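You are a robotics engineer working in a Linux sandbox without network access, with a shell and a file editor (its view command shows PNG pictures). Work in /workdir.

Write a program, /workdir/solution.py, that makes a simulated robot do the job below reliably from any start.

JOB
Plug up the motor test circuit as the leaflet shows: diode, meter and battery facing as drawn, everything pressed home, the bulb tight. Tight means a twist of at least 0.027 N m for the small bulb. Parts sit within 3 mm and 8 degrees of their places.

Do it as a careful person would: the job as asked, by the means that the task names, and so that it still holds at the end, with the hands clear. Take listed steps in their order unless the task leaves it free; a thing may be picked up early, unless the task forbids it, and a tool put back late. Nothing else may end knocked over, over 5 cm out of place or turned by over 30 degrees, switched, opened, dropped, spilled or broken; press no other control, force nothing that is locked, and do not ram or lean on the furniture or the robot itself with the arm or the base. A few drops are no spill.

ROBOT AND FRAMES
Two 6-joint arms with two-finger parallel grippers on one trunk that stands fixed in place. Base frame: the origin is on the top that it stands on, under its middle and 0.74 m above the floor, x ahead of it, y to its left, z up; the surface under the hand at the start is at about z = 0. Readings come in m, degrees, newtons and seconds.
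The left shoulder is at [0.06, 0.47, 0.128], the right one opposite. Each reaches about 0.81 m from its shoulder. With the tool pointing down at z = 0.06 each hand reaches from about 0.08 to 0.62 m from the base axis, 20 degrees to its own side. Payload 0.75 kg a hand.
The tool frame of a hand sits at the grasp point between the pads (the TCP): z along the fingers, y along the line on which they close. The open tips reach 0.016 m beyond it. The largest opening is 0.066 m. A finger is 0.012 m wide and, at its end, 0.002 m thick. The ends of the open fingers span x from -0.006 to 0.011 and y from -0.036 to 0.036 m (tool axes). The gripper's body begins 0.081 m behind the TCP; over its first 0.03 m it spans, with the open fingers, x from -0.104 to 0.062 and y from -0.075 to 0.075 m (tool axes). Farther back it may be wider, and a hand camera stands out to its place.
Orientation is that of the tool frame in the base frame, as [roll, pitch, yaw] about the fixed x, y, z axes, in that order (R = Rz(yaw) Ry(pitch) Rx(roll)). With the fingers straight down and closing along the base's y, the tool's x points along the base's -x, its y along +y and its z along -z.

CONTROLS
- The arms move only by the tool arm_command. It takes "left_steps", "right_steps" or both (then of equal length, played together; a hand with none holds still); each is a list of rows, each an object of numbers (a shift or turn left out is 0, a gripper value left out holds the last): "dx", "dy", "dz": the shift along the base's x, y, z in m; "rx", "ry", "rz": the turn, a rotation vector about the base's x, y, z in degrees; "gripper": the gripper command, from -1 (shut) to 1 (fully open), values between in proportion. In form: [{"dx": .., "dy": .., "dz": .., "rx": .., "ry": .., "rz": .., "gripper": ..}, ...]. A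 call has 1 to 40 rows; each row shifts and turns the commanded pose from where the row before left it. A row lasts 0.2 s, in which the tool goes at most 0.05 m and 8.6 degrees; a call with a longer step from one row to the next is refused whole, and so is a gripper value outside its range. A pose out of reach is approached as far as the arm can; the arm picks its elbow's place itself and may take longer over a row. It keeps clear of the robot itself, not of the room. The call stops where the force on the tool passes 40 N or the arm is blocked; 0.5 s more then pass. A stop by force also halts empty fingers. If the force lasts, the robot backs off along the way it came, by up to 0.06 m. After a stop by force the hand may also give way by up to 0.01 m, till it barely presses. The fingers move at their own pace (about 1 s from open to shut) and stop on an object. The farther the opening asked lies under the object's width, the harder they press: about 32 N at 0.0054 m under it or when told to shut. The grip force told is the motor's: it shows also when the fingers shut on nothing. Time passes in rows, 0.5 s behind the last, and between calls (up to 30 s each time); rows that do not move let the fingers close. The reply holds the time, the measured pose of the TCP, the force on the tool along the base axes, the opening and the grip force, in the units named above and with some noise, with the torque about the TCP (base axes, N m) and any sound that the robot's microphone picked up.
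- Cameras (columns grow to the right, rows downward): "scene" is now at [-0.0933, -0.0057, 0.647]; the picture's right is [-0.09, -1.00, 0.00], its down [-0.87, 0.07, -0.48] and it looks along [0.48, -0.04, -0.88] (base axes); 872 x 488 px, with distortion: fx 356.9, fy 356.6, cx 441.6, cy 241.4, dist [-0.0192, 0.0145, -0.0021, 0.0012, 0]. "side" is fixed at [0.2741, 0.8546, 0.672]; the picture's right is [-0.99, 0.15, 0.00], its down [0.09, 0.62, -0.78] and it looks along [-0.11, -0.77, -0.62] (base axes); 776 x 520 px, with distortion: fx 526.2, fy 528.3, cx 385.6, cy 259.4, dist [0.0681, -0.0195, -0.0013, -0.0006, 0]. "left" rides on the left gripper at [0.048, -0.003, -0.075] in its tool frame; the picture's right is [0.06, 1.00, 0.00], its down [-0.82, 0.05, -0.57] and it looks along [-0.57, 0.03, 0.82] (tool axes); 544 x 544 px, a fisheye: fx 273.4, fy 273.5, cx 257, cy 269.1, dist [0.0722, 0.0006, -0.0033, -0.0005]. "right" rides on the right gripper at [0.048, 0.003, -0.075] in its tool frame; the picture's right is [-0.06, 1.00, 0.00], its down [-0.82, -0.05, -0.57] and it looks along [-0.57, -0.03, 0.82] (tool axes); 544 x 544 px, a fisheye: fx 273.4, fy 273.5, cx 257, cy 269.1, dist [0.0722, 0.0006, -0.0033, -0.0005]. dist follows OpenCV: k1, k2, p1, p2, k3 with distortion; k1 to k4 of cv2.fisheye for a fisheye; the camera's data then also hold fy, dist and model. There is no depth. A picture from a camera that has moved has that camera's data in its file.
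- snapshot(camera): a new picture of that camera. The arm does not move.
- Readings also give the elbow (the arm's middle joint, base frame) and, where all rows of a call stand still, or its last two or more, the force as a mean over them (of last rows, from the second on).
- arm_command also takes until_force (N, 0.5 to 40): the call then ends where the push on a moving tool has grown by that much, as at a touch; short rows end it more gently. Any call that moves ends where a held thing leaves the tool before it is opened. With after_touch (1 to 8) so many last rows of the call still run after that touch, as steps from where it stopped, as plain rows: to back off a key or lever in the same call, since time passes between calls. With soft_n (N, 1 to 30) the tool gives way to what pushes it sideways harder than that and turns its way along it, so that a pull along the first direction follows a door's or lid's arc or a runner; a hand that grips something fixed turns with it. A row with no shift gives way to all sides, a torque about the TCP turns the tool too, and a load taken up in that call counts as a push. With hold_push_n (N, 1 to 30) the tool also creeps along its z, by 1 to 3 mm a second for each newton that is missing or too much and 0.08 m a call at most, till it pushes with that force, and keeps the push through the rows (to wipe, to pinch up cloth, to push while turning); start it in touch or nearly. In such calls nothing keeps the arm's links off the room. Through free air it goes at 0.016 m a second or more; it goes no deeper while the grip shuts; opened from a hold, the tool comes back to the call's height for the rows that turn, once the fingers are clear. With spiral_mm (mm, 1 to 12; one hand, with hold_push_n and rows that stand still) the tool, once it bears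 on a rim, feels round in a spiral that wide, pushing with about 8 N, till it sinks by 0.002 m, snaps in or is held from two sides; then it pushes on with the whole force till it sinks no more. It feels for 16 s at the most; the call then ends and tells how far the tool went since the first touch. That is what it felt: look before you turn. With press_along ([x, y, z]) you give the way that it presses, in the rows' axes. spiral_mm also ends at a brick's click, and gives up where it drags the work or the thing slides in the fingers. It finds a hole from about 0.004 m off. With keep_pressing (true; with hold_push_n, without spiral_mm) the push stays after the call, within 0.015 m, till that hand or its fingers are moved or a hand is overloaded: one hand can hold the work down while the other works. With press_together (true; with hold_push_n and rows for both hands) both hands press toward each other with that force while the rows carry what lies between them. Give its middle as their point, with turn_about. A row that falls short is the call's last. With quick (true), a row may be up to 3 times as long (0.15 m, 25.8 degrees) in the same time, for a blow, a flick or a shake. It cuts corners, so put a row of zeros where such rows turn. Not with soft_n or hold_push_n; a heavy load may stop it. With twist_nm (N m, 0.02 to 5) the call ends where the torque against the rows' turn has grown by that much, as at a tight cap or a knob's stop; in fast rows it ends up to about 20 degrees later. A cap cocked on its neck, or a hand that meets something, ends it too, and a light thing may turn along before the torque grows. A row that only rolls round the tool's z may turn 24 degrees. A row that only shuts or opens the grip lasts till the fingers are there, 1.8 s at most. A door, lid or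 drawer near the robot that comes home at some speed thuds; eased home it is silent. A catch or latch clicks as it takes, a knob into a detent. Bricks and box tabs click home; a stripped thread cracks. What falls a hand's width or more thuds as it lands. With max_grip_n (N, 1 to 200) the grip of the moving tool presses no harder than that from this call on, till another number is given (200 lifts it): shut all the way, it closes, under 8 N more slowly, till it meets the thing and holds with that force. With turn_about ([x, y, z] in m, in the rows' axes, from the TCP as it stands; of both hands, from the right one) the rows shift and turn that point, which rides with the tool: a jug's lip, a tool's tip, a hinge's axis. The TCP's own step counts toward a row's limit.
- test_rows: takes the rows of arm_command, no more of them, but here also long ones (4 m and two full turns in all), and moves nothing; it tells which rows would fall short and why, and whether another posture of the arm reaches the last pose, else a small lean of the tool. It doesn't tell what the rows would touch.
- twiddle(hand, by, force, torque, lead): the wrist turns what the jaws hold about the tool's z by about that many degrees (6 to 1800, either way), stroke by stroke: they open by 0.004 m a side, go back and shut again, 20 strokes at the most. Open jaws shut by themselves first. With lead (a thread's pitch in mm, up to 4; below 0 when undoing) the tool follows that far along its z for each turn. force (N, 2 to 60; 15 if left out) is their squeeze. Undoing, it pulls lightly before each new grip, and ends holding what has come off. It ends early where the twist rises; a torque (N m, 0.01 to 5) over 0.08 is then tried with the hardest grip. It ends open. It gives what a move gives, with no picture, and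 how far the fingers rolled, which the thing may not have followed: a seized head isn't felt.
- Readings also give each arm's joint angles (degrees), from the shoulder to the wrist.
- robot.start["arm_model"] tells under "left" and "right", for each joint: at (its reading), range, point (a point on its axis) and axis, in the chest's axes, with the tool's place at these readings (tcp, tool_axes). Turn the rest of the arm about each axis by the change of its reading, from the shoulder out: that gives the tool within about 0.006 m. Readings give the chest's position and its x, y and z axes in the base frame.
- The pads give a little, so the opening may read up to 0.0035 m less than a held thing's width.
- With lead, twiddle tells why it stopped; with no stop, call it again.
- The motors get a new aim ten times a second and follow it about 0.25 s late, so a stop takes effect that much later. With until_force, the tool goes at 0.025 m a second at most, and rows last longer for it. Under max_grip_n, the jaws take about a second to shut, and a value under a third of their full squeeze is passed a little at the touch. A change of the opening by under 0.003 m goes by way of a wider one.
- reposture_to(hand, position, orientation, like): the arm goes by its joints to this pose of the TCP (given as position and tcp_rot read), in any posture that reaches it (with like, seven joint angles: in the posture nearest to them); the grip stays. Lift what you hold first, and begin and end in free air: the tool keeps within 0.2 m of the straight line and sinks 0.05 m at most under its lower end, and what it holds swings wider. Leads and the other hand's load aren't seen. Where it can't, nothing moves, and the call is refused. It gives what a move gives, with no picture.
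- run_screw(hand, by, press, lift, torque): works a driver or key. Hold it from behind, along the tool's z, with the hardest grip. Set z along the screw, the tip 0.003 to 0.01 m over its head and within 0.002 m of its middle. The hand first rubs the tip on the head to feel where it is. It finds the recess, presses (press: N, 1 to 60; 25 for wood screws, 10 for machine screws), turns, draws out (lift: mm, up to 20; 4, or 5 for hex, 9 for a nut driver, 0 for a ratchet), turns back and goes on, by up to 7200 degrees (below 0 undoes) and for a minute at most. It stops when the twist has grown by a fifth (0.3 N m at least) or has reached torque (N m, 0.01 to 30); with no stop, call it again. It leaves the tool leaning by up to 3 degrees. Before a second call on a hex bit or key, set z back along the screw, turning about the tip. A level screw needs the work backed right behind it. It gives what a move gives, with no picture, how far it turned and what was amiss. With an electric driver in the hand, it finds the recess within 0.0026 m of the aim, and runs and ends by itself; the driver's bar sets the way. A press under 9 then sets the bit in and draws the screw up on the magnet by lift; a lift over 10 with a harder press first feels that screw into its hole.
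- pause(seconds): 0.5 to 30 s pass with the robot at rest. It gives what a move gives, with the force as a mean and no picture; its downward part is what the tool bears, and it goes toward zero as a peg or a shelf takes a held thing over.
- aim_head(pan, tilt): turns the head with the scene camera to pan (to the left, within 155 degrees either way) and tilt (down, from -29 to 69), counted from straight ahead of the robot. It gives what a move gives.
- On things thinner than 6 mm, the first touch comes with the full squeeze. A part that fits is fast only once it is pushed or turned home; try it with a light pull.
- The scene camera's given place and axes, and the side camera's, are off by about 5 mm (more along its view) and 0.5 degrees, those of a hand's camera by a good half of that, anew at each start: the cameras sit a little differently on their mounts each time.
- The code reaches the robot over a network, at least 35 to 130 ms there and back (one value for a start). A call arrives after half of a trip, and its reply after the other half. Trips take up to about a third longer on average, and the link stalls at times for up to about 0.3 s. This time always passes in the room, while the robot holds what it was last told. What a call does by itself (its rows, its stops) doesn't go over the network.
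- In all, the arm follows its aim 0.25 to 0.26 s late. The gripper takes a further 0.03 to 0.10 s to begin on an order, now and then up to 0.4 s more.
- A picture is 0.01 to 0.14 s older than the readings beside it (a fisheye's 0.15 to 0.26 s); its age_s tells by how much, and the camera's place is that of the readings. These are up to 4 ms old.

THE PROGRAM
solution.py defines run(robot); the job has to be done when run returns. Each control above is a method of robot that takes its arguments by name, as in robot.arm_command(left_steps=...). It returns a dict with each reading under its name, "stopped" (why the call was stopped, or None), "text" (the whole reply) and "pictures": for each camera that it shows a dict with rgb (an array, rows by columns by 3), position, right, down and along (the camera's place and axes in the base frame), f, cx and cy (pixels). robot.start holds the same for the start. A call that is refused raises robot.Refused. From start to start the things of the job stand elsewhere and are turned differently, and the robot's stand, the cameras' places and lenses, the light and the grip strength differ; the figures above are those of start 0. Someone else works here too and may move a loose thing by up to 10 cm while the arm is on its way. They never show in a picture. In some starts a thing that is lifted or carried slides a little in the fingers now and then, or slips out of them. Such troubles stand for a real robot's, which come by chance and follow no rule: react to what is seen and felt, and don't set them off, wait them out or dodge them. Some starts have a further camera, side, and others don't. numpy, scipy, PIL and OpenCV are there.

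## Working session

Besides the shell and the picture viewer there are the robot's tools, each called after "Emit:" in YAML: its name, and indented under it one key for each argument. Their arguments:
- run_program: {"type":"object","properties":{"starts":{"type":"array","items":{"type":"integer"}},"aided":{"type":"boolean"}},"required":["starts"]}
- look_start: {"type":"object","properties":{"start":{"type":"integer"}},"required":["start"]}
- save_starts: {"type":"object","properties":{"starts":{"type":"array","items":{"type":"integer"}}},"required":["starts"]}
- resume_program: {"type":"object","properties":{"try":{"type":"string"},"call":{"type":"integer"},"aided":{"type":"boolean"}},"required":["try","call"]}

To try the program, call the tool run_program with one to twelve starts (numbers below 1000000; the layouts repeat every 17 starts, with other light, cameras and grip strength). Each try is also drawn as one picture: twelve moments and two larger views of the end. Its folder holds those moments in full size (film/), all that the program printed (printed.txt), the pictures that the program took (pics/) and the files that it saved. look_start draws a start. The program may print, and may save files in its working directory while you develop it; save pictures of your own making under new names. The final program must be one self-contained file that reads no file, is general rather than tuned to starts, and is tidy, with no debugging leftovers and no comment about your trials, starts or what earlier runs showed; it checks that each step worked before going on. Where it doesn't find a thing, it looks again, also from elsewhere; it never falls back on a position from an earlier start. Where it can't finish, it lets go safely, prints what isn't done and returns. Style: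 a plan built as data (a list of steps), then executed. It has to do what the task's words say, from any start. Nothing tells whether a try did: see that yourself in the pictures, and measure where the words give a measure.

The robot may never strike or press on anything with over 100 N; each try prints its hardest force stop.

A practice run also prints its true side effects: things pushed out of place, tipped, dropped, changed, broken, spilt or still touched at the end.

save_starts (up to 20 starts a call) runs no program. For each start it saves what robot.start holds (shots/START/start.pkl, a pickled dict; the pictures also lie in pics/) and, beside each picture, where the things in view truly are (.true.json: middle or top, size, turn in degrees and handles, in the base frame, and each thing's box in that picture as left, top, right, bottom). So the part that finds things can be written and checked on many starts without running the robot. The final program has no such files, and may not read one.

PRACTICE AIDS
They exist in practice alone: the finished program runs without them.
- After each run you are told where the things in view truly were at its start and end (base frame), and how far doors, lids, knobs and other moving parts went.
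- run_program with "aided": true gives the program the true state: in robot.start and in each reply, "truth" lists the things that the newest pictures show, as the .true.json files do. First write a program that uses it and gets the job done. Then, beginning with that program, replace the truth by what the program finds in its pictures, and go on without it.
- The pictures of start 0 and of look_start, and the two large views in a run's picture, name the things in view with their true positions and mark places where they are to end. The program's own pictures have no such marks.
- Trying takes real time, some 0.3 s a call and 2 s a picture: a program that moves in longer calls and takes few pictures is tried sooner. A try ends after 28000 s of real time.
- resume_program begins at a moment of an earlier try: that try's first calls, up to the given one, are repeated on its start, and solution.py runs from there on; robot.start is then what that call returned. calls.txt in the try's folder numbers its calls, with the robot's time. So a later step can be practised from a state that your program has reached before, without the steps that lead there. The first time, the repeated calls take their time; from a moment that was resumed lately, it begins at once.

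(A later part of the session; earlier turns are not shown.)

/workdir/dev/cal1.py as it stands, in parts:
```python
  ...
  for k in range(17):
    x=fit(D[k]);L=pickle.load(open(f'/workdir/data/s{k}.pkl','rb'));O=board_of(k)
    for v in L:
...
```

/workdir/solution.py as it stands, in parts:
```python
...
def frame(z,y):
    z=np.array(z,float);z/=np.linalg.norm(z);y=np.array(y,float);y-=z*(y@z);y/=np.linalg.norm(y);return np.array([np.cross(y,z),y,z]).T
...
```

```bash
mkdir -p /workdir/dev/src; cd /workdir/dev; cat > src/10_head.py <<'EOF'
"""Plugs up the motor test circuit in the order of its leaflet.

The arms are first calibrated against the sockets of the board.  Each part is then found by
its colour, measured by fitting its model to pictures of the hand cameras, picked up, passed
from hand to hand until it is held the right way up, set in its place and pressed home.
Poses are 4 x 4 matrices in the bench frame: the table top under the middle of the board,
x ahead, y to the left, z up.  Lengths are in metres, those of the models in millimetres.
"""
import heapq
import itertools
from dataclasses import dataclass, field
from functools import cached_property

import cv2
import numpy as np
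from scipy.optimize import least_squares
from scipy.spatial.transform import Rotation

MM = 0.001
DEG = np.pi / 180
HANDS = ("left", "right")
OTHER = {"left": "right", "right": "left"}
X, Y, Z = np.eye(3)


class Setback(Exception):
    """Something did not go as meant; the step can be begun again."""


# ---------------------------------------------------------------- poses

def turn(vector):
    return cv2.Rodrigues(np.asarray(vector, float))[0]


def turn_vector(rotation):
    return Rotation.from_matrix(rotation[:3, :3]).as_rotvec()


def pose(rotation=np.eye(3), place=(0, 0, 0)):
    matrix = np.eye(4)
    matrix[:3, :3], matrix[:3, 3] = rotation, place
    return matrix


def shift(place):
    return pose(place=place)


def inverse(matrix):
    return pose(matrix[:3, :3].T, -matrix[:3, :3].T @ matrix[:3, 3])


def apply(matrix, points):
    return points @ matrix[:3, :3].T + matrix[:3, 3]


def unit(vectors):
    return vectors / np.maximum(np.linalg.norm(vectors, axis=-1, keepdims=True), 1e-12)


def axes_from(z, y):
    """The rotation with this z axis, and its y axis as near to the given one as can be."""
    z = unit(np.asarray(z, float))
    y = unit(y - z * (y @ z))
    return np.array([np.cross(y, z), y, z]).T


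def nudge(vector):
    """The pose of a shift (first three numbers) and a turn (last three)."""
    return pose(turn(vector[3:]), vector[:3])


def as_vector(matrix):
    return np.r_[matrix[:3, 3], turn_vector(matrix)]


def angle(a, b):
    return np.arccos(np.clip((np.sum(a[:3, :3] * b[:3, :3]) - 1) / 2, -1, 1))


def distance(a, b):
    return np.linalg.norm(a[:3, 3] - b[:3, 3])


def between(a, b, share):
    rotation = turn(share * turn_vector(b[:3, :3] @ a[:3, :3].T)) @ a[:3, :3]
    return pose(rotation, a[:3, 3] + share * (b[:3, 3] - a[:3, 3]))


def sphere(count):
    """Directions spread evenly all round."""
    z = 1 - (2 * np.arange(count) + 1) / count
    around = np.arange(count) * np.pi * (3 - np.sqrt(5))
    return np.c_[np.sqrt(1 - z * z) * np.cos(around), np.sqrt(1 - z * z) * np.sin(around), z]


def lattice(*axes):
    return np.stack(np.meshgrid(*axes, indexing="ij"), -1).reshape(-1, len(axes))


EOF
cat > src/20_body.py <<'EOF'
# ---------------------------------------------------------------- solid models

@dataclass
class Piece:
    """A convex solid: a stack of rings of corners, anticlockwise and from the bottom up."""
    rings: np.ndarray
    colour: str = ""
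    bevel: float = 0.0


def prism(outline, bottom, top, colour="", bevel=0.0):
    rings = [[(x, y, z) for x, y in outline] for z in (bottom, top)]
    return Piece(np.array(rings, float) * MM, colour, bevel * MM)


def rectangle(length, width, x=0.0, y=0.0):
    return [(x + i * length / 2, y + j * width / 2) for i, j in ((-1, -1), (1, -1), (1, 1), (-1, 1))]


def box(length, width, bottom, top, colour="", x=0.0, y=0.0, bevel=0.0):
    return prism(rectangle(length, width, x, y), bottom, top, colour, bevel)


def lathe(profile, colour="", x=0.0, y=0.0, sides=16):
    around = (np.arange(sides) + 0.5) * 2 * np.pi / sides
    rings = [np.c_[x + r * np.cos(around), y + r * np.sin(around), np.full(sides, z)] for r, z in profile]
    return Piece(np.array(rings) * MM, colour)


def mark(outline, level, colour="white"):
    return prism(outline, level, level + 0.1, colour)


def moved(piece, matrix):
    return Piece(apply(matrix, piece.rings), piece.colour, piece.bevel)


class Body:
    """A union of convex pieces, with points strewn over its edges and faces."""

    def __init__(self, *pieces, spacing=1.5 * MM):
        self.pieces, self.spacing = pieces, spacing
        self.faces = [(index, corners) for index, piece in enumerate(pieces) for corners in self.facets(piece)]
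        normals = unit(np.array([np.cross(c, np.roll(c, -1, 0)).sum(0) for _, c in self.faces]))
        self.normals = normals
        self.levels = np.array([np.max(c @ n) for (_, c), n in zip(self.faces, normals)])
        self.firsts = np.searchsorted([index for index, _ in self.faces], np.arange(len(pieces)))
        self.corners = np.vstack([piece.rings.reshape(-1, 3) for piece in pieces])
        self.middle = (self.corners.min(0) + self.corners.max(0)) / 2
        self.radius = np.linalg.norm(self.corners - self.middle, axis=1).max()

    @staticmethod
    def facets(piece):
        rings = piece.rings
        yield rings[0, ::-1]
        yield rings[-1]
        for low, high in zip(rings, rings[1:]):
            for i in range(len(low)):
                yield np.array([low[i - 1], low[i], high[i], high[i - 1]])

    def gaps(self, points):
        """How far the points lie outside the body; below zero inside."""
        return np.maximum.reduceat(points @ self.normals.T - self.levels, self.firsts, axis=-1).min(-1)

    def hits(self, eye, points, margin=0.0):
        """Where the rays from the eye enter each piece, as a share of the way to the points."""
        slopes = (points - eye) @ self.normals.T
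        shares = (self.levels + margin - self.normals @ eye) / np.where(slopes == 0, 1e-12, slopes)
        enter = np.maximum.reduceat(np.where(slopes < 0, shares, -np.inf), self.firsts, axis=-1)
        leave = np.minimum.reduceat(np.where(slopes >= 0, shares, np.inf), self.firsts, axis=-1)
        return np.where((enter < leave) & (leave > 0), enter, np.inf)

    def first_piece(self, eye, points):
        """The piece that the eye sees in the direction of each point, or -1."""
        shares = self.hits(eye, points)
        return np.where(np.isfinite(shares.min(-1)), shares.argmin(-1), -1)

    @cached_property
    def edges(self):
        """Points on the edges: place, direction, the two faces' normals, piece and length."""
        waiting, rows = {}, []
        for (index, corners), normal in zip(self.faces, self.normals):
            for a, b in zip(corners, np.roll(corners, -1, 0)):
                other = waiting.pop((index, b.tobytes(), a.tobytes()), None)
                length = np.linalg.norm(b - a)
                if other is None:
                    waiting[index, a.tobytes(), b.tobytes()] = normal
                elif length > 0.3 * MM:
                    count = max(1, round(length / self.spacing))
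                    rows += [np.r_[a + (b - a) * (i + 0.5) / count, (b - a) / length, normal, other, index,
                                   length / count] for i in range(count)]
        rows = np.array(rows)
        return rows[:, 0:3], rows[:, 3:6], rows[:, 6:9], rows[:, 9:12], rows[:, 12].astype(int), rows[:, 13]

    @cached_property
    def skin(self):
        """Points on the open faces: place, normal, piece and area."""
        rows = []
        for index, piece in enumerate(self.pieces):
            fans = [(c[0], c[i], c[i + 1]) for j, c in self.faces if j == index for i in range(1, len(c) - 1)]
            a, b, c = np.array(fans).transpose(1, 0, 2)
            normals = np.cross(b - a, c - a)
            areas = np.linalg.norm(normals, axis=1) / 2
            count = int(np.clip(areas.sum() / (2 * self.spacing) ** 2, 24, 320))
            k = np.arange(count) + 0.5
            fan = np.searchsorted(np.cumsum(areas), k * areas.sum() / count)
            u, v = k * 0.754878 % 1, k * 0.569840 % 1
            u, v = np.where(u + v > 1, [1 - u, 1 - v], [u, v])[..., None]
            places = a[fan] + u * (b - a)[fan] + v * (c - a)[fan]
            rows.append(np.c_[places, unit(normals[fan]), np.full(count, index), np.full(count, areas.sum() / count)])
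        rows = np.vstack(rows)
        rows = rows[self.gaps(rows[:, :3] + 0.05 * MM * rows[:, 3:6]) > 0]
        return rows[:, 0:3], rows[:, 3:6], rows[:, 6].astype(int), rows[:, 7]

    @cached_property
    def exposure(self):
        """Viewing directions, and the area that each point of the skin shows toward each."""
        places, normals, _, areas = self.skin
        directions = sphere(240)
        lifted = places + 0.05 * MM * normals
        free = [self.hits(self.middle + 0.15 * d, lifted).min(1) > 0.9999 for d in directions]
        return directions, (np.maximum(directions @ normals.T, 0) * areas * free).astype(np.float32)


EOF
cat > src/30_parts.py <<'EOF'
# ---------------------------------------------------------------- the parts

@dataclass(eq=False)
class Kind:
    """A sort of part.  Its origin is in the middle of the face on which it sits, z up."""
    name: str
    body: Body
    core: tuple
    symmetry: int = 2

    @property
    def colour(self):
        return self.body.pieces[0].colour


def plug(name, length, width, height, colour, *more, symmetry=2):
    pins = [lathe([(0.8, -14), (2, -11), (2, 0)], "steel", x=x, sides=10) for x in (-9.5, 9.5)]
    body = Body(box(length, width, 0, height, colour, bevel=0.8), *pins, *more)
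    return Kind(name, body, (0, 0, height / 2 * MM), symmetry)


def blade(bearing):
    around = np.arange(14) * 2 * np.pi / 14
    leaf = prism(np.c_[19.5 + 15.5 * np.cos(around), 11.5 * np.sin(around)], -0.4, 0.4, "lime")
    return moved(leaf, pose(turn(bearing * DEG * Z), (0, 0, 5 * MM)))


LINK = plug("link", 32, 14, 22, "black", mark(rectangle(26, 1.4), 22))
DIODE = plug("diode", 36, 20, 22, "blue", mark(rectangle(9, 1.8, x=-10.5), 22),
             mark([(-6, -6.5), (5, 0), (-6, 6.5)], 22), mark(rectangle(2.6, 13, x=6.3), 22),
             mark(rectangle(7.4, 1.8, x=11.3), 22), symmetry=1)
RESISTOR = plug("resistor", 36, 20, 22, "purple", mark(rectangle(16, 8), 22),
                mark(rectangle(7, 1.8, x=-11.5), 22), mark(rectangle(7, 1.8, x=11.5), 22))
FUSE = plug("fuse", 36, 20, 22, "green", mark(rectangle(30, 1.8), 22),
            *[mark(rectangle(16, 1.4, y=y), 22) for y in (-3.6, 3.6)],
            *[mark(rectangle(1.4, 5.8, x=x), 22) for x in (-7.3, 7.3)])
METER = plug("meter", 46, 34, 24, "teal", mark(rectangle(40, 22, y=4), 24), symmetry=1)
HOLDER = plug("bulb holder", 36, 20, 14, "white", lathe([(7, 14), (7, 26)], "brass"))
CONTROL = plug("speed control", 36, 30, 20, "yellow", lathe([(3, 20), (3, 29), (1.8, 32)], "steel", sides=12))
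MOTOR = plug("motor", 38, 34, 14, "red", lathe([(14, 14), (14, 54)], "steel", sides=24),
             lathe([(1.5, 54), (1.5, 66)], "steel", sides=8))
BATTERY = plug("battery", 56, 30, 12, "orange", box(45, 26, 12, 29, "label", x=-1.5, bevel=1.0),
               mark(rectangle(13, 24, x=-17), 29, "black"), symmetry=1)
BULB = Kind("bulb", Body(lathe([(7.5, 0), (7.5, 10), (6.3, 15), (3, 19.5)], "cream", sides=20),
                         lathe([(3, -9), (4.2, -7.5), (4.2, 0)], "steel", sides=12)), (0, 0, 9 * MM), 0)
KNOB = Kind("knob", Body(lathe([(11, 0), (11, 13), (10, 15)], "black", sides=24),
                         lathe([(8, 15), (8, 15.1)], "steel", sides=24)), (0, 0, 7.5 * MM), 0)
PROPELLER = Kind("propeller", Body(lathe([(5, 0), (5, 8.5), (3.5, 10.5)], "lime"), *map(blade, (0, 120, 240))),
                 (0, 0, 5 * MM), 3)

# ---------------------------------------------------------------- the bench

BOARD_TOP = 36 * MM
MAT_TOP = 12 * MM
FIXTURE = Body(box(290, 740, -20, 12, x=-13), box(180, 300, 0, 36), box(192, 84, 0, 26), box(60, 314, 0, 26),
               *[box(22, 40, 0, 28, x=x, y=y) for x in (90, 20, -50) for y in (-320, -230, 230, 320)],
               lathe([(11, 0), (11, 26)], x=-120, y=230, sides=8), box(3000, 3000, -100, 0))

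EOF
cat > src/40_vision.py <<'EOF'
# ---------------------------------------------------------------- pictures

# Mean and spread of log(red / green), log(blue / green) and log(brightness / the board's).
COLOURS = {
    "black": ((0.0, 0.06, -0.95), (0.05, 0.06, 0.22)),
    "white": ((0.0, 0.02, -0.05), (0.04, 0.05, 0.25)),
    "steel": ((0.02, 0.0, -0.35), (0.08, 0.12, 0.4)),
    "brass": ((0.2, -0.45, -0.45), (0.08, 0.15, 0.35)),
    "cream": ((0.0, -0.1, -0.05), (0.04, 0.06, 0.2)),
    "blue": ((-0.55, 0.45, -0.55), (0.15, 0.12, 0.3)),
    "purple": ((0.3, 0.55, -0.5), (0.1, 0.15, 0.3)),
    "green": ((-0.55, -0.3, -0.55), (0.15, 0.12, 0.3)),
    "lime": ((-0.5, -0.4, -0.35), (0.15, 0.12, 0.3)),
    "teal": ((-0.7, 0.05, -0.65), (0.17, 0.1, 0.3)),
    "yellow": ((0.15, -0.9, -0.25), (0.07, 0.2, 0.3)),
    "red": ((0.8, 0.1, -0.6), (0.17, 0.1, 0.3)),
    "orange": ((0.55, -0.4, -0.45), (0.12, 0.14, 0.3)),
    "label": ((0.5, -0.4, -0.45), (0.25, 0.25, 0.4)),
}


def tones(rgb):
    red, green, blue = np.log(np.moveaxis(rgb, -1, 0) + 0.07)
    return np.stack([red - green, blue - green, np.log(rgb.mean(-1) + 0.07)], -1)


def density(tone, colour):
    mean, spread = (np.float32(v) for v in COLOURS[colour])
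    squares = np.sum(((tone - mean) / spread) ** 2, -1)
    return (1 + squares / 8) ** -5.5 / (14 * spread.prod())


def sample(image, places):
    """The image's values at these (column, row) places."""
    flat = places.reshape(-1, 2).astype(np.float32)
    rows = np.resize(flat, (len(flat) // 1000 + 1, 1000, 2))
    values = cv2.remap(image, rows, None, cv2.INTER_LINEAR)
    return values.reshape(-1, *image.shape[2:])[:len(flat)].reshape(places.shape[:-1] + image.shape[2:])


class View:
    """A picture, the pose of its camera and the bodies that may be in the way of it."""

    def __init__(self, picture, camera, white, blockers=(), slack=0.7 * MM):
        self.rgb, self.camera, self.white = picture["rgb"], camera, np.float32(white)
        self.blockers, self.slack = blockers, slack
        self.focus = np.array([picture["f"], picture.get("fy", picture["f"])])
        self.centre = np.array([picture["cx"], picture["cy"]])
        self.bend = np.r_[picture.get("dist", ()), np.zeros(5)]
        self.fisheye = picture.get("model") == "fisheye"

    @property
    def eye(self):
        return self.camera[:3, 3]

    def pixels(self, points):
        x, y, z = np.moveaxis(apply(inverse(self.camera), points), -1, 0)
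        k = self.bend
        if self.fisheye:
            radius = np.maximum(np.hypot(x, y), 1e-9)
            off = np.arctan2(radius, z)
            gain = off * np.polyval([k[3], k[2], k[1], k[0], 1], off * off) / radius
            u, v = x * gain, y * gain
        else:
            x, y = x / np.maximum(z, 1e-3), y / np.maximum(z, 1e-3)
            square = x * x + y * y
            gain = np.polyval([k[4], k[1], k[0], 1], square)
            u = x * gain + 2 * k[2] * x * y + k[3] * (square + 2 * x * x)
            v = y * gain + 2 * k[3] * x * y + k[2] * (square + 2 * y * y)
        return np.stack([u, v], -1) * self.focus + self.centre

    def shows(self, points, margin=1.0 * MM):
        """Whether the points lie in the picture with nothing known in front of them."""
        pixels = self.pixels(points)
        free = np.all((pixels > 3) & (pixels < np.array(self.rgb.shape[1::-1]) - 4), -1)
        if self.fisheye:
            free &= np.linalg.norm(pixels - self.centre, axis=-1) < 0.98 * self.focus[0]
        for body, place in self.blockers:
            local = inverse(place)
            free &= body.hits(apply(local, self.eye), apply(local, points), margin).min(-1) > 1
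        return free

    def colours(self, points):
        """The colours seen at a grid of points, the board's white being 1."""
        return cv2.remap(self.rgb, self.pixels(points).astype(np.float32), None, cv2.INTER_CUBIC) / self.white

    def grid_shows(self, points, stride, margin=2 * MM):
        free = self.shows(points[stride // 2::stride, stride // 2::stride], margin).astype(np.uint8)
        return cv2.resize(free, points.shape[1::-1], interpolation=cv2.INTER_NEAREST) > 0


class Patch:
    """The part of a view round a point, as a plain camera aimed at that point would show it."""
    PITCH = 0.33 * MM

    def __init__(self, view, point, radius):
        self.view = view
        self.frame = pose(axes_from(point - view.eye, view.camera[:3, 1]), view.eye)
        depth = np.linalg.norm(point - view.eye)
        self.focus = depth / self.PITCH
        self.half = int((radius + 22 * MM) / self.PITCH)
        steps = np.arange(-self.half, self.half + 1) * self.PITCH
        across, down = np.meshgrid(steps, steps)
        points = apply(self.frame, np.stack([across, down, np.full_like(down, depth)], -1))
        self.rgb = cv2.GaussianBlur(view.colours(points), (0, 0), 0.7)
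        self.free = view.grid_shows(points, 5)
        self.tone = tones(cv2.GaussianBlur(self.rgb, (0, 0), 0.8))
        self.usual = self.background(self.free & (np.hypot(across, down) > radius + 3 * MM))
        self.known = {}

    def background(self, around):
        """How common each pixel's colour is in the surroundings."""
        from scipy.ndimage import gaussian_filter
        low, step, count = np.array([-1.1, -1.3, -2.2]), np.array([0.04, 0.04, 0.06]), 56
        cells = np.clip((self.tone - low) / step, 0, count - 1).astype(int) @ [count * count, count, 1]
        tally = np.bincount(cells[around], minlength=count ** 3).reshape((count,) * 3).astype(np.float32)
        tally = gaussian_filter(tally, 0.7) / max(around.sum(), 1) / step.prod()
        return tally.ravel()[cells].astype(np.float32) + 0.3

    def odds(self, colour):
        """For each pixel, the log odds that it shows this colour and not the surroundings."""
        if colour not in self.known:
            odds = np.log(density(self.tone, colour) / self.usual + 0.05)
            self.known[colour] = (np.minimum(odds, 3) * self.free).astype(np.float32)
        return self.known[colour]

    def pixels(self, local):
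        return local[..., :2] * (self.focus / local[..., 2:]) + self.half


# ---------------------------------------------------------------- measuring a part

def colour_scores(body, patches, rotations, places):
    """How well the body's colours agree with the pictures, for many poses at once."""
    points, _, piece, _ = body.skin
    directions, exposure = body.exposure
    colours = np.array([p.colour for p in body.pieces])[piece]
    scores = np.zeros(len(rotations))
    for patch in patches:
        toward = np.einsum("nji,nj->ni", rotations, patch.view.eye - places) - body.middle
        weights = exposure[np.argmax(toward @ directions.T, 1)]
        local = inverse(patch.frame)
        turned = (local[:3, :3] @ rotations).astype(np.float32)
        seen = points.astype(np.float32) @ turned.transpose(0, 2, 1) + apply(local, places).astype(np.float32)[:, None]
        pixels = patch.pixels(seen)
        for colour in set(colours):
            these = colours == colour
            scores += np.sum(sample(patch.odds(colour), pixels[:, these]) * weights[:, these], 1)
    return scores / MM ** 2 / len(patches)


class Outline:
    """The edges that a body in a given pose shows in a patch, and the edges found near them."""

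    def __init__(self, body, place, patch, offset, reach):
        self.patch = patch
        points, along, first, second, piece, length = body.edges
        eye = apply(inverse(place), patch.view.eye)
        sight = unit(points - eye)
        facing = np.sum(first * sight, 1), np.sum(second * sight, 1)
        rim = (facing[0] < 0) != (facing[1] < 0)
        fold = (np.maximum(*facing) < -0.12) & (np.sum(first * second, 1) < 0.6)
        slant = np.linalg.norm(np.cross(along, sight), axis=1)
        keep = (rim | fold) & (slant > 0.3)
        points, along, sight, piece, rim = points[keep], along[keep], sight[keep], piece[keep], rim[keep]
        ridge, length = (first + second)[keep], (length * slant)[keep]
        out = unit(np.cross(along, sight))
        out *= np.where(np.sum(out * ridge, 1) < 0, -1, 1)[:, None]
        bevel = np.array([p.bevel for p in body.pieces])[piece, None]
        points = points + bevel * (np.where(rim[:, None], out, unit(ridge)) - ridge)
        inner, outer = (body.first_piece(eye, points + side * 0.45 * MM * out) for side in (-1, 1))
        names = np.array([p.colour for p in body.pieces] + [""])
        keep = (inner == piece) & np.where(rim, names[outer] != names[piece], outer == piece)
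        keep[keep] = patch.view.shows(apply(place, points[keep]))
        self.points, self.rim, self.length = points[keep], rim[keep], length[keep] / MM
        self.colour = names[piece[keep]]
        if keep.any():
            self.search(place, out[keep], offset, reach)

    def search(self, place, out, offset, reach):
        patch = self.patch
        local = inverse(patch.frame) @ place
        self.start = patch.pixels(apply(local, self.points)) + offset
        along = patch.pixels(apply(local, self.points + 0.3 * MM * out)) + offset - self.start
        self.normal = unit(along)
        steps = np.arange(-reach - 2, reach + 3)
        lines = self.start[:, None] + steps[:, None] * self.normal[:, None]
        side = self.normal[:, None, ::-1] * [1, -1]
        rgb = sum(sample(patch.rgb, lines + k * side) for k in (-1.5, 0, 1.5)) / 3
        slope = np.linalg.norm(rgb[:, 2:] - rgb[:, :-2], axis=-1)
        before, here, after = slope[:, :-2], slope[:, 1:-1], slope[:, 2:]
        peak = (here >= before) & (here > after)
        self.places = steps[2:-2] + peak * (before - after) / np.minimum(2 * (before - 2 * here + after), -1e-9)
        contrast = here / (rgb[:, 2:-2].mean(-1) + 0.15)
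        self.strength = peak * contrast ** 2 / (contrast ** 2 + np.where(self.rim, 0.12, 0.08)[:, None] ** 2)
        for colour in set(self.colour):
            these = self.colour == colour
            chance = 1 / (1 + np.exp(-sample(patch.odds(colour), lines[these])))
            inside, outside = chance[:, :-4], chance[:, 4:]
            fitting = np.where(self.rim[these, None], (0.15 + inside) * (1.3 - outside), inside * outside)
            self.strength[these] *= np.minimum(fitting, 1) if colour not in ("steel", "label") else 0.3 + 0.5 * fitting

    def misses(self, place, offset):
        """How far each edge found lies from the body's edge, in pixels, and the body's points."""
        seen = apply(inverse(self.patch.frame) @ place, self.points)
        now = np.sum((self.patch.pixels(seen) + offset - self.start) * self.normal, 1)
        return self.places - now[:, None], seen

    def pull(self, place, offset, blur, pivot):
        """Rows of the least squares problem in a shift and a turn about the pivot."""
        misses, seen = self.misses(place, offset)
        weights = self.strength * np.exp(-0.5 * (misses / blur) ** 2)
        total = weights.sum(1)
        target = (weights * misses).sum(1) / (total + 1e-9)
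        gradient = np.c_[self.normal, -np.sum(self.normal * seen[:, :2], 1) / seen[:, 2]]
        gradient = (gradient * self.patch.focus / seen[:, 2:]) @ self.patch.frame[:3, :3].T
        rows = np.c_[gradient, np.cross(apply(place, self.points) - pivot, gradient), self.normal]
        return rows, target, total / (total + 0.15) * self.length * np.where(self.rim, 1, 0.5) / (blur ** 2 * 2)

    def support(self, place, offset):
        """The log odds that these edges are there, and the share of the outline that was found."""
        misses, _ = self.misses(place, offset)
        found = np.max(self.strength * np.exp(-0.5 * (misses / 1.3) ** 2), 1)
        floor = np.where(self.rim & ~np.isin(self.colour, ("steel", "label")), 0.25, 0.6)
        rim = self.length * self.rim
        return self.length @ np.log(floor + 5 * found), rim @ np.minimum(found / 0.3, 1), rim.sum()


@dataclass
class Fit:
    place: np.ndarray
    score: float = -np.inf
    share: float = 0.0
    length: float = 0.0


LOOSE = np.diag(np.r_[[1 / (8 * MM)] * 3, [1 / (25 * DEG)] * 3] ** 2)
COARSE = ((14, (6, 5, 4)), (9, (3.5, 3, 2.2)))
FINE = ((6, (2.2, 1.8, 1.4)), (4, (1.2, 1.0, 1.0)))


def fit_edges(kind, patches, place, stages=COARSE + FINE, belief=None):
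    """Draws a pose onto the edges in the pictures.  A belief is a pose and its firmness."""
    body = kind.body
    expected, firmness = belief or (place, LOOSE)
    offsets = np.zeros((len(patches), 2))
    size = 6 + offsets.size
    outlines = []
    for reach, blurs in stages:
        outlines = [(i, Outline(body, place, patch, offsets[i], reach)) for i, patch in enumerate(patches)]
        outlines = [(i, outline) for i, outline in outlines if len(outline.points)]
        for blur in blurs:
            pivot = apply(place, np.array(kind.core))
            error = np.r_[apply(expected, np.array(kind.core)) - pivot, turn_vector(expected @ inverse(place))]
            normal, right = np.zeros((size, size)), np.zeros(size)
            normal[:6, :6], right[:6] = firmness, firmness @ error
            for i, patch in enumerate(patches):
                own = [6 + 2 * i, 7 + 2 * i]
                normal[own, own] = (Patch.PITCH / patch.view.slack) ** 2
                right[own] = -normal[own, own] * offsets[i]
            for i, outline in outlines:
                rows, target, weight = outline.pull(place, offsets[i], blur, pivot)
                own = np.r_[:6, 6 + 2 * i, 7 + 2 * i]
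                normal[np.ix_(own, own)] += rows.T * weight @ rows
                right[own] += rows.T * weight @ target
            step = np.linalg.solve(normal, right)
            place = shift(pivot) @ nudge(step[:6]) @ shift(-pivot) @ place
            offsets += step[6:].reshape(-1, 2)
    if not outlines:
        return Fit(place)
    odds, found, length = np.sum([outline.support(place, offsets[i]) for i, outline in outlines], 0)
    strain = sum(np.sum((o * Patch.PITCH / p.view.slack) ** 2) for o, p in zip(offsets, patches))
    colours = colour_scores(body, patches, place[None, :3, :3], place[None, :3, 3])[0]
    return Fit(place, (odds - 2 * strain) / len(patches) + 0.06 * colours, found / max(length, 1), length / len(patches))


def attitudes(kind):
    """Rotations that cover all ways in which a part of this symmetry can lie."""
    directions = np.vstack([sphere(110), Z, -Z, [(np.cos(a), np.sin(a), 0) for a in np.arange(24) * 15 * DEG]])
    spins = np.arange(0, 360 / kind.symmetry, 15) if kind.symmetry else [0]
    return np.array([axes_from(d, Z if abs(d[2]) < 0.99 else Y) @ turn(spin * DEG * Z)
                     for d in directions for spin in spins])


def alike(kind, a, b, limit):
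    """Whether two rotations differ by less than the limit, but for the part's symmetry."""
    if not kind.symmetry:
        return a[:3, 2] @ b[:3, 2] > np.cos(limit)
    return any(angle(a, b[:3, :3] @ turn(2 * np.pi * i / kind.symmetry * Z)) < limit for i in range(kind.symmetry))


def floor_cost(kind, place):
    """A penalty for a pose in which the part would sink into the bench or float above it."""
    gap = FIXTURE.gaps(apply(place, kind.body.corners)).min()
    return min(1.2 * max(abs(gap) / MM - 2, 0) ** 2, 60)


def search_pose(kind, views, point, count=12):
    """The best fit of a part that lies somewhere near this point, in any attitude."""
    body, core = kind.body, np.array(kind.core)
    reach = np.linalg.norm(body.corners - core, axis=1).max()
    for spread in (20 * MM, 8 * MM):
        patches = [Patch(view, point, reach) for view in views]
        steps = np.linspace(-spread, spread, 17)
        points = point + lattice(steps, steps, steps[4:-4])
        points = points[FIXTURE.gaps(points) > 3 * MM]
        blobs = sum(sample(cv2.GaussianBlur(np.maximum(p.odds(kind.colour), -1), (0, 0), 6 * MM / p.PITCH),
                           p.pixels(apply(inverse(p.frame), points))) for p in patches)
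        point = points[np.argmax(blobs)]
    rotations = attitudes(kind)
    places = point - rotations @ core
    scores = colour_scores(body, patches, rotations, places)
    for keep, step in ((400, 3 * MM), (120, 1.5 * MM)):
        best = np.argsort(-scores)[:keep]
        rotations, places, scores = rotations[best], places[best], scores[best]
        for move in (*np.eye(3), *-np.eye(3)):
            trial = colour_scores(body, patches, rotations, places + step * move)
            places[trial > scores] += step * move
            scores = np.maximum(scores, trial)
    starts = []
    for i in np.argsort(-scores):
        if len(starts) < count and not any(alike(kind, rotations[i], s, 24 * DEG) for s in starts):
            starts.append(pose(rotations[i], places[i]))
    fits = [fit_edges(kind, patches, start) for start in starts]
    best = max(fits, key=lambda fit: fit.score - floor_cost(kind, fit.place))
    quarters = [turn(k * 90 * DEG * axis) for axis in np.eye(3) for k in (1, 2, 3)]
    fits += [fit_edges(kind, patches, best.place @ shift(core) @ pose(q) @ shift(-core)) for q in quarters
             if not alike(kind, np.eye(3), q, 1 * DEG)]
    for fit in fits:
        fit.score -= floor_cost(kind, fit.place)
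    return sorted(fits, key=lambda fit: -fit.score)


EOF
cat > src/35_hand.py <<'EOF'
# ---------------------------------------------------------------- the hands

WIDEST = 66 * MM


def finger(side, opening):
    """One finger in the tool's frame: a wedge that grows from its tip."""
    sections = ((-55, -11, 26, 26), (-45, -10, 23, 24), (16, -3, 8.5, 2))
    rings = [[(x, opening / MM / 2 + y, z) for x, y in rectangle(high - low, thick, (low + high) / 2, thick / 2)]
             for z, low, high, thick in sections]
    root = box(46, 26, -81, -42, x=11, y=opening / MM / 2 + 13)
    pieces = [Piece(np.array(rings) * MM), root]
    return pieces if side > 0 else [Piece(p.rings[:, ::-1] * [1, -1, 1]) for p in pieces]


def fingers(opening):
    return Body(*finger(1, opening), *finger(-1, opening), spacing=2 * MM)


EOF
cat > build.py <<'EOF'
import glob,sys
src=''.join(open(f).read() for f in sorted(glob.glob('/workdir/dev/src/*.py'))).rstrip()+'\n'
open('/workdir/dev/sol.py','w').write(src)
if len(sys.argv)>1:open('/workdir/solution.py','w').write(src)
EOF
cat > ds.py <<'EOF'
import os;os.environ['OPENBLAS_NUM_THREADS']='1'
import pickle,time,sys
from sol import *
cv2.setNumThreads(1)
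np.set_printoptions(suppress=True,linewidth=200,precision=3)
KIND={'link plug':LINK,'diode plug':DIODE,'resistor plug':RESISTOR,'fuse plug':FUSE,'current meter':METER,'bulb holder':HOLDER,'speed control':CONTROL,'motor plug':MOTOR,'battery plug':BATTERY,'small bulb':BULB,'control knob':KNOB,'test propeller':PROPELLER}
OPEN=fingers(WIDEST)
def load(k):
    L=pickle.load(open(f'/workdir/data/s{k}.pkl','rb'));O=L[0]['O'];B=shift([-O[0,3],-O[1,3],0]);white={}
    Q=np.c_[lattice(np.arange(-.08,.08,.01),np.arange(-.14,.14,.01))];Q=np.c_[Q,np.full(len(Q),.036)]
    for v in L:
        v['pic']['rgb']=cv2.imdecode(v['pic']['rgb'],1);h=v['cam']
        v['view']=w=View(v['pic'],B@v['C'],[1,1,1],[] if h=='scene' else [(OPEN,B@v['tool'])])
        if v['tag'] in('board','scene'):white.setdefault(h,[]).append(sample(w.rgb,w.pixels(Q[w.shows(Q)])))
    for v in L:v['view'].white=np.float32(np.median(np.vstack(white[v['cam']]),0))
    parts=[]
    for v in L:
        if v['tag'][0]=='part':
            t=v['tag'][1]
            if not parts or parts[-1]['t']['centre']!=t['centre']:parts.append(dict(t=t,kind=KIND[t['name']],c=apply(B,np.array(t['centre'])),views=[],k=k,i=len(parts)))
            parts[-1]['views'].append(v['view'])
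    return L,parts
def draw(kind,place,view,n=200,size=None,centre=None,gamma=.75):
    c=apply(place,kind.body.middle) if centre is None else centre
    p=Patch(view,c,size or kind.body.radius-12*MM);im=(255*np.clip(p.rgb*.85,0,1)**gamma).astype(np.uint8);f=n/im.shape[0];im=cv2.resize(im,(n,n),interpolation=cv2.INTER_CUBIC)
    o=Outline(kind.body,place,p,np.zeros(2),4)
    if len(o.points):
        for (u,v),r in zip((o.start+.5)*f-.5,o.rim):
            if 0<=u<n-1 and 0<=v<n-1:im[int(round(v)),int(round(u))]=(255,0,255) if r else(0,255,255)
    return im
def grid(a,k,f):
    a=list(a)
    while len(a)%k:a.append(a[0]*0)
    cv2.imwrite('/workdir/v/'+f,np.vstack([np.hstack(a[i:i+k]) for i in range(0,len(a),k)])[:,:,::-1])
def label(im,s):cv2.putText(im,s,(2,12),0,.42,(255,0,0));return im
EOF
cat > ev1.py <<'EOF'
from ds import *
from multiprocessing import Pool
names=sys.argv[1].split(',') if len(sys.argv)>1 and sys.argv[1]!='all' else None
def one(k):
    L,parts=load(k);out=[];rng=np.random.default_rng(k)
    for p in parts:
        kind=p['kind']
        if names and kind.name not in names or len(p['views'])<2:continue
        t0=time.process_time();fits=search_pose(kind,p['views'],p['c']+rng.normal(0,.004,3));f=fits[0]
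        err=(apply(f.place,kind.body.middle)-p['c'])*1000;tilt=np.degrees(np.arccos(np.clip(f.place[2,2],-1,1)))
        rest=[g.score for g in fits if not alike(kind,g.place,f.place,20*DEG)]
        bad=np.linalg.norm(err)>4.5 or abs(tilt-p['t']['tilt'])>8
        ims=[draw(kind,f.place,v) for v in p['views']];label(ims[0],'%d.%d t%d/%d'%(k,p['i'],tilt,p['t']['tilt']));label(ims[1],'%d m%d s%.2f'%(f.score,f.score-max(rest,default=0),f.share))
        out.append(dict(k=k,i=p['i'],name=kind.name,place=f.place,err=err,dt=tilt-p['t']['tilt'],bad=bad,score=f.score,margin=f.score-max(rest,default=0),share=f.share,ims=ims,t=time.process_time()-t0))
    return out
if __name__=='__main__':
    R=sum(Pool(2).map(one,range(17),1),[])
    if not names:pickle.dump(R,open('/workdir/data/fits.pkl','wb'))
    for n in sorted({r['name'] for r in R}):
        A=[r for r in R if r['name']==n];G=[r for r in A if not r['bad']] or A
        print('%-14s n %d bad %d'%(n,len(A),sum(r['bad'] for r in A)),'err',np.mean([r['err'] for r in G],0).round(1),np.std([r['err'] for r in G],0).round(1),'tilt %.1f'%np.std([r['dt'] for r in G]),'score',np.percentile([r['score'] for r in G],[0,50]).round(),'margin',np.percentile([r['margin'] for r in G],[0,15,50]).round(),'share',np.percentile([r['share'] for r in G],[0,50]).round(2),'t %.1f'%np.mean([r['t'] for r in A]))
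    B=sorted(R,key=lambda r:(not r['bad'],r['margin']))[:20]
    grid([i for r in B for i in r['ims']],8,'a.png')
EOF
python3 build.py; time python3 ev1.py
```

```text
battery        n 17 bad 10 err [ 0.2  0.3 -0.6] [0.5 1.6 0.5] tilt 0.5 score [224. 419.] margin [ 5.  9. 51.] share [0.62 0.82] t 1.1
bulb           n 17 bad 13 err [0.5 0.2 3.6] [0.9 0.9 1.3] tilt 0.1 score [ 53. 100.] margin [14. 18. 23.] share [0.83 0.9 ] t 0.4
bulb holder    n 17 bad 0 err [ 0.4 -0.  -1.1] [1.2 0.8 0.7] tilt 0.7 score [114. 340.] margin [  9. 120. 158.] share [0.65 0.89] t 0.7
diode          n 17 bad 5 err [-0.   0.5 -2.5] [0.7 1.1 0.6] tilt 3.3 score [103. 285.] margin [ 2.  9. 13.] share [0.76 0.87] t 0.9
fuse           n 17 bad 2 err [ 0.1 -0.5 -2.1] [1.4 1.  0.9] tilt 1.4 score [224. 314.] margin [ 21.  52. 102.] share [0.79 0.87] t 0.8
knob           n 17 bad 7 err [ 0.1 -1.2 -3.2] [0.9 0.6 0.9] tilt 1.4 score [106. 190.] margin [ 2. 74. 88.] share [0.88 0.94] t 0.4
link           n 68 bad 28 err [ 0.2 -0.1 -2.2] [1.3 0.9 1.1] tilt 2.3 score [-13. 226.] margin [ 0. 56. 89.] share [0.32 0.84] t 0.7
meter          n 17 bad 16 err [ 3.  -0.2 -2.7] [0. 0. 0.] tilt 0.0 score [403. 403.] margin [295. 295. 295.] share [0.83 0.83] t 1.0
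motor          n 17 bad 4 err [-0.2  0.2 -2. ] [1.1 0.9 1.2] tilt 2.2 score [243. 301.] margin [28. 83. 97.] share [0.57 0.8 ] t 1.1
propeller      n 17 bad 17 err [ -7.5 -12.5  -2. ] [ 9.5  6.8 14. ] tilt 20.9 score [-147. -101.] margin [1. 2. 6.] share [0.24 0.3 ] t 0.8
resistor       n 17 bad 3 err [-0.3  0.2 -2.2] [0.8 0.8 0.8] tilt 0.8 score [236. 302.] margin [ 53.  74. 101.] share [0.77 0.88] t 0.8
speed control  n 17 bad 9 err [-0.5  0.4 -2. ] [1.9 0.9 0.5] tilt 0.6 score [325. 363.] margin [12. 35. 92.] share [0.87 0.97] t 0.7
real	1m47.617s
user	3m20.478s
sys	0m2.480s
```

View /workdir/v/a.png

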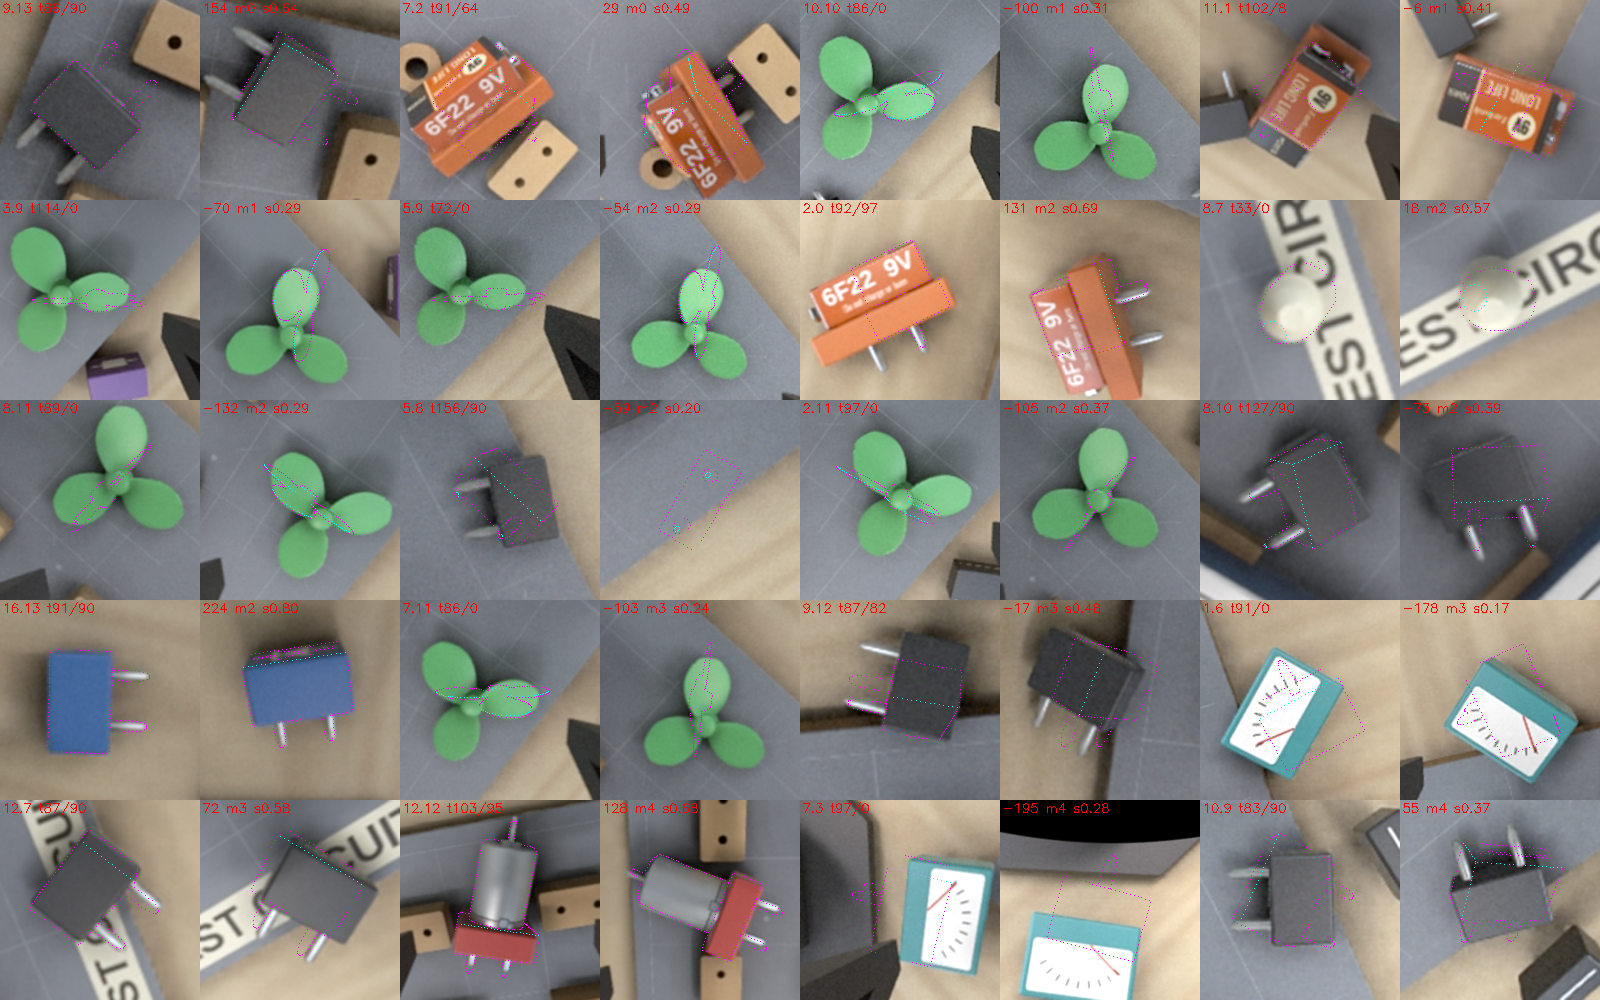

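```bash
cd /workdir/dev; cat > boot.py <<'EOF'
from ds import *
import sol
from multiprocessing import Pool
def one(k):
    L,parts=load(k);out=[]
    for p in parts:
        kind=p['kind'];body=kind.body
        if len(p['views'])<2:continue
        t=np.radians(p['t']['tilt']);P=[Patch(v,p['c'],body.radius) for v in p['views']]
        spins=np.arange(0,360/kind.symmetry,90 if kind.symmetry<3 else 10) if kind.symmetry else [0]
        R=np.array([turn(a*DEG*Z)@turn(t*X)@turn(s*DEG*Z) for a in np.arange(0,360 if t>.05 else 90 if kind.symmetry<3 else 1,6) for s in spins]);pl=p['c']-R@body.middle
        sc=colour_scores(body,P,R,pl);st=[]
        for i in np.argsort(-sc):
            if len(st)<8 and not any(alike(kind,R[i],s,12*DEG) for s in st):st.append(pose(R[i],pl[i]))
        F=[fit_edges(kind,P,s,belief=(s,np.diag(np.r_[[1/(1*MM)]*3,[1/(5*DEG)]*3]**2))) for s in st];f=max(F,key=lambda f:f.score)
        pts,nr,piece,ar=body.skin;col={}
        for q in P:
            eye=apply(inverse(f.place),q.view.eye);ok=(body.hits(eye,pts+nr*5e-5).min(1)>.9999)&(np.sum(unit(eye-pts)*nr,1)>.15)
            for d in(*np.eye(3),*-np.eye(3)):ok&=body.first_piece(eye,pts+d*.0007)==piece
            ok&=q.view.shows(apply(f.place,pts))
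            tn=sample(q.tone,q.pixels(apply(inverse(q.frame)@f.place,pts)))
            for j in np.nonzero(ok)[0]:col.setdefault((kind.name,body.pieces[piece[j]].colour,piece[j] if body.pieces[piece[j]].colour=='steel' and piece[j]>2 else 0),[]).append(tn[j])
        ims=[draw(kind,f.place,v,260) for v in p['views']];label(ims[0],'%d.%d t%d'%(k,p['i'],p['t']['tilt']));label(ims[1],'%d s%.2f'%(f.score,f.share))
        out.append(dict(k=k,i=p['i'],name=kind.name,place=f.place,share=f.share,score=f.score,col=col,ims=ims,err=(apply(f.place,body.middle)-p['c'])*1000,c=p['c']))
    return out
if __name__=='__main__':
    R=sum(Pool(2).map(one,range(17),1),[]);pickle.dump(R,open('/workdir/data/boot.pkl','wb'));col={}
    for r in R:
        if r['share']>.6:
            for k,v in r['col'].items():col.setdefault(k,[]).extend(v)
    for k in sorted(col,key=lambda k:k[1]):
        a=np.array(col[k]);m=np.median(a,0);lo,hi=np.percentile(a,[5,95],axis=0);print(k[0],k[1],len(a),((lo+hi)/4+m/2).round(2),((hi-lo)/3.3).round(3),np.corrcoef(a.T)[[0,0,1],[1,2,2]].round(1))
    for n in sorted({r['name'] for r in R}):
        A=[r for r in R if r['name']==n];print(n,np.median([r['err'] for r in A],0).round(1),np.percentile([r['share'] for r in A],[0,20,50]).round(2))
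    E=np.array([np.r_[r['c'],r['err']] for r in R if r['share']>.7]);A=np.c_[np.ones(len(E)),E[:,0],E[:,1],abs(E[:,1])];print(np.linalg.lstsq(A,E[:,3:],rcond=None)[0])
EOF
time python3 boot.py
```

```text
knob black 875 [ 0.03 -0.04 -1.15] [0.05  0.078 0.239] [-0.9  0.1 -0. ]
link black 9997 [ 0.01  0.   -1.14] [0.041 0.067 0.223] [-0.9 -0.2  0.3]
battery black 391 [ 0.09 -0.08 -0.96] [0.095 0.095 0.318] [-0.9  0.2 -0.3]
diode blue 2178 [-0.3   0.36 -0.85] [0.13  0.108 0.237] [-1.  -0.6  0.7]
bulb holder brass 645 [ 0.12 -0.33 -0.52] [0.04  0.069 0.368] [-0.8 -0.5  0.5]
bulb cream 1237 [ 0.03 -0.12 -0.17] [0.023 0.034 0.255] [-0.9 -0.3  0.3]
fuse green 2457 [-0.44 -0.33 -0.75] [0.149 0.056 0.221] [ 0.6 -0.7 -0.5]
battery label 1929 [ 0.49 -0.38 -0.54] [0.212 0.252 0.287] [-0.8 -0.3  0.4]
propeller lime 5859 [-0.55 -0.46 -0.58] [0.072 0.059 0.179] [0.9 0.2 0.3]
battery orange 1875 [ 0.54 -0.39 -0.6 ] [0.071 0.107 0.205] [-0.9  0.3 -0.3]
resistor purple 2565 [ 0.21  0.42 -0.8 ] [0.052 0.114 0.304] [0.8 0.6 0.7]
motor red 1610 [ 0.68 -0.06 -0.96] [0.182 0.055 0.302] [0.4 0.6 0.4]
knob steel 555 [-0.    0.01 -0.39] [0.02  0.021 0.137] [-0.9 -0.   0.1]
link steel 996 [-0.   -0.01 -0.43] [0.041 0.059 0.358] [-0.9 -0.5  0.6]
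fuse steel 241 [-0.08 -0.05 -0.42] [0.101 0.109 0.374] [0.7 0.4 0.8]
battery steel 201 [ 0.1  -0.06 -0.43] [0.148 0.108 0.339] [-0.9 -0.6  0.7]
bulb holder steel 303 [-0.02  0.01 -0.32] [0.022 0.034 0.27 ] [-0.8 -0.4  0.6]
resistor steel 289 [ 0.    0.03 -0.51] [0.048 0.053 0.347] [ 0.5 -0.6 -0.1]
motor steel 183 [ 0.01 -0.   -0.52] [0.045 0.039 0.3  ] [-0.7 -0.6  0.6]
motor steel 2678 [-0.01  0.02 -0.49] [0.05  0.065 0.352] [-0.8 -0.4  0.3]
motor steel 58 [-0.    0.01 -0.58] [0.036 0.044 0.254] [-0.9  0.1 -0.1]
speed control steel 91 [ 0.04 -0.19 -0.59] [0.06  0.243 0.261] [-0.9 -0.6  0.5]
speed control steel 156 [ 0.1  -0.39 -0.69] [0.071 0.305 0.288] [-0.9 -0.6  0.6]
diode steel 213 [-0.02  0.04 -0.43] [0.042 0.069 0.306] [-0.9 -0.  -0.1]
bulb steel 32 [ 0.03 -0.07 -0.3 ] [0.035 0.057 0.207] [-1.  -0.8  0.9]
meter steel 11 [-0.02  0.02 -0.11] [0.01  0.016 0.164] [-0.5  0.   0.7]
meter teal 1406 [-0.47  0.   -0.59] [0.178 0.048 0.159] [-0.8 -0.2  0.4]
meter white 2778 [ 0.   -0.    0.15] [0.031 0.012 0.122] [-0.5  0.1  0.3]
bulb holder white 2383 [ 0.01 -0.02 -0.11] [0.022 0.032 0.293] [-0.9 -0.5  0.6]
resistor white 13 [ 0.05 -0.02 -0.62] [0.022 0.038 0.285] [-0.9 -0.9  0.8]
diode white 141 [-0.05  0.08 -0.08] [0.039 0.054 0.189] [-1.   0.2 -0.2]
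fuse white 29 [-0.1  -0.04  0.05] [0.045 0.038 0.114] [1.  0.9 0.9]
link white 10 [-0.02  0.04 -0.32] [0.006 0.008 0.142] [-0.7 -0.2  0.6]
speed control yellow 2538 [ 0.18 -0.82 -0.58] [0.024 0.176 0.225] [-0.5 -0.3 -0.4]
battery [ 0.1 -0.2 -0.5] [0.78 0.8  0.84]
bulb [0.3 0.1 2.3] [0.74 0.83 0.92]
bulb holder [ 0.4 -0.2 -0.9] [0.77 0.86 0.88]
diode [-0.1  0.3 -1.9] [0.27 0.77 0.85]
fuse [ 0.1 -0.4 -1.6] [0.79 0.79 0.89]
knob [ 0.1 -0.6 -2.6] [0.86 0.91 0.94]
link [-0.   0.1 -1.6] [0.17 0.75 0.83]
meter [ 0.4 -0.2 -0.7] [0.58 0.89 0.91]
motor [ 0.1  0.  -2.4] [0.44 0.76 0.8 ]
propeller [-2.4  0.9 -0.3] [0.72 0.74 0.74]
resistor [-0.5  0.3 -1.9] [0.42 0.78 0.88]
speed control [-0.3  0.4 -1.7] [0.02 0.87 0.94]
[[-0.166  0.059 -0.694]
 [ 0.998  1.08   0.688]
 [ 1.163 -1.09   0.975]
 [ 0.149  0.129 -2.233]]
real	0m36.844s
user	1m7.997s
sys	0m1.224s
```

```bash
cd /workdir/dev; cat > /tmp/a.py <<'EOF'
import sys;sys.path.insert(0,'/workdir/dev')
from ds import *
R=pickle.load(open('/workdir/data/boot.pkl','rb'));ims=[]
for n,ts in(('battery',(8,95,60)),('bulb',(0,90)),('knob',(0,90)),('propeller',(0,)),('meter',(0,)),('diode',(0,)),('fuse',(0,)),('link',(0,)),('motor',(95,7)),('speed control',(90,)),('bulb holder',(90,))):
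    for t in ts:
        A=[r for r in R if r['name']==n and abs(np.degrees(np.arccos(min(r['place'][2,2],1)))-t)<8]
        r=max(A,key=lambda r:r['score']);L,parts=load(r['k']);p=parts[r['i']]
        ims.append(draw(p['kind'],r['place'],p['views'][0 if n not in('bulb','knob') else 1],400,size=p['kind'].body.radius*(.85 if n!='motor' else .95)-19*MM))
grid(ims,4,'a.png')
EOF
python3 /tmp/a.py
```

```text
(no output)
```

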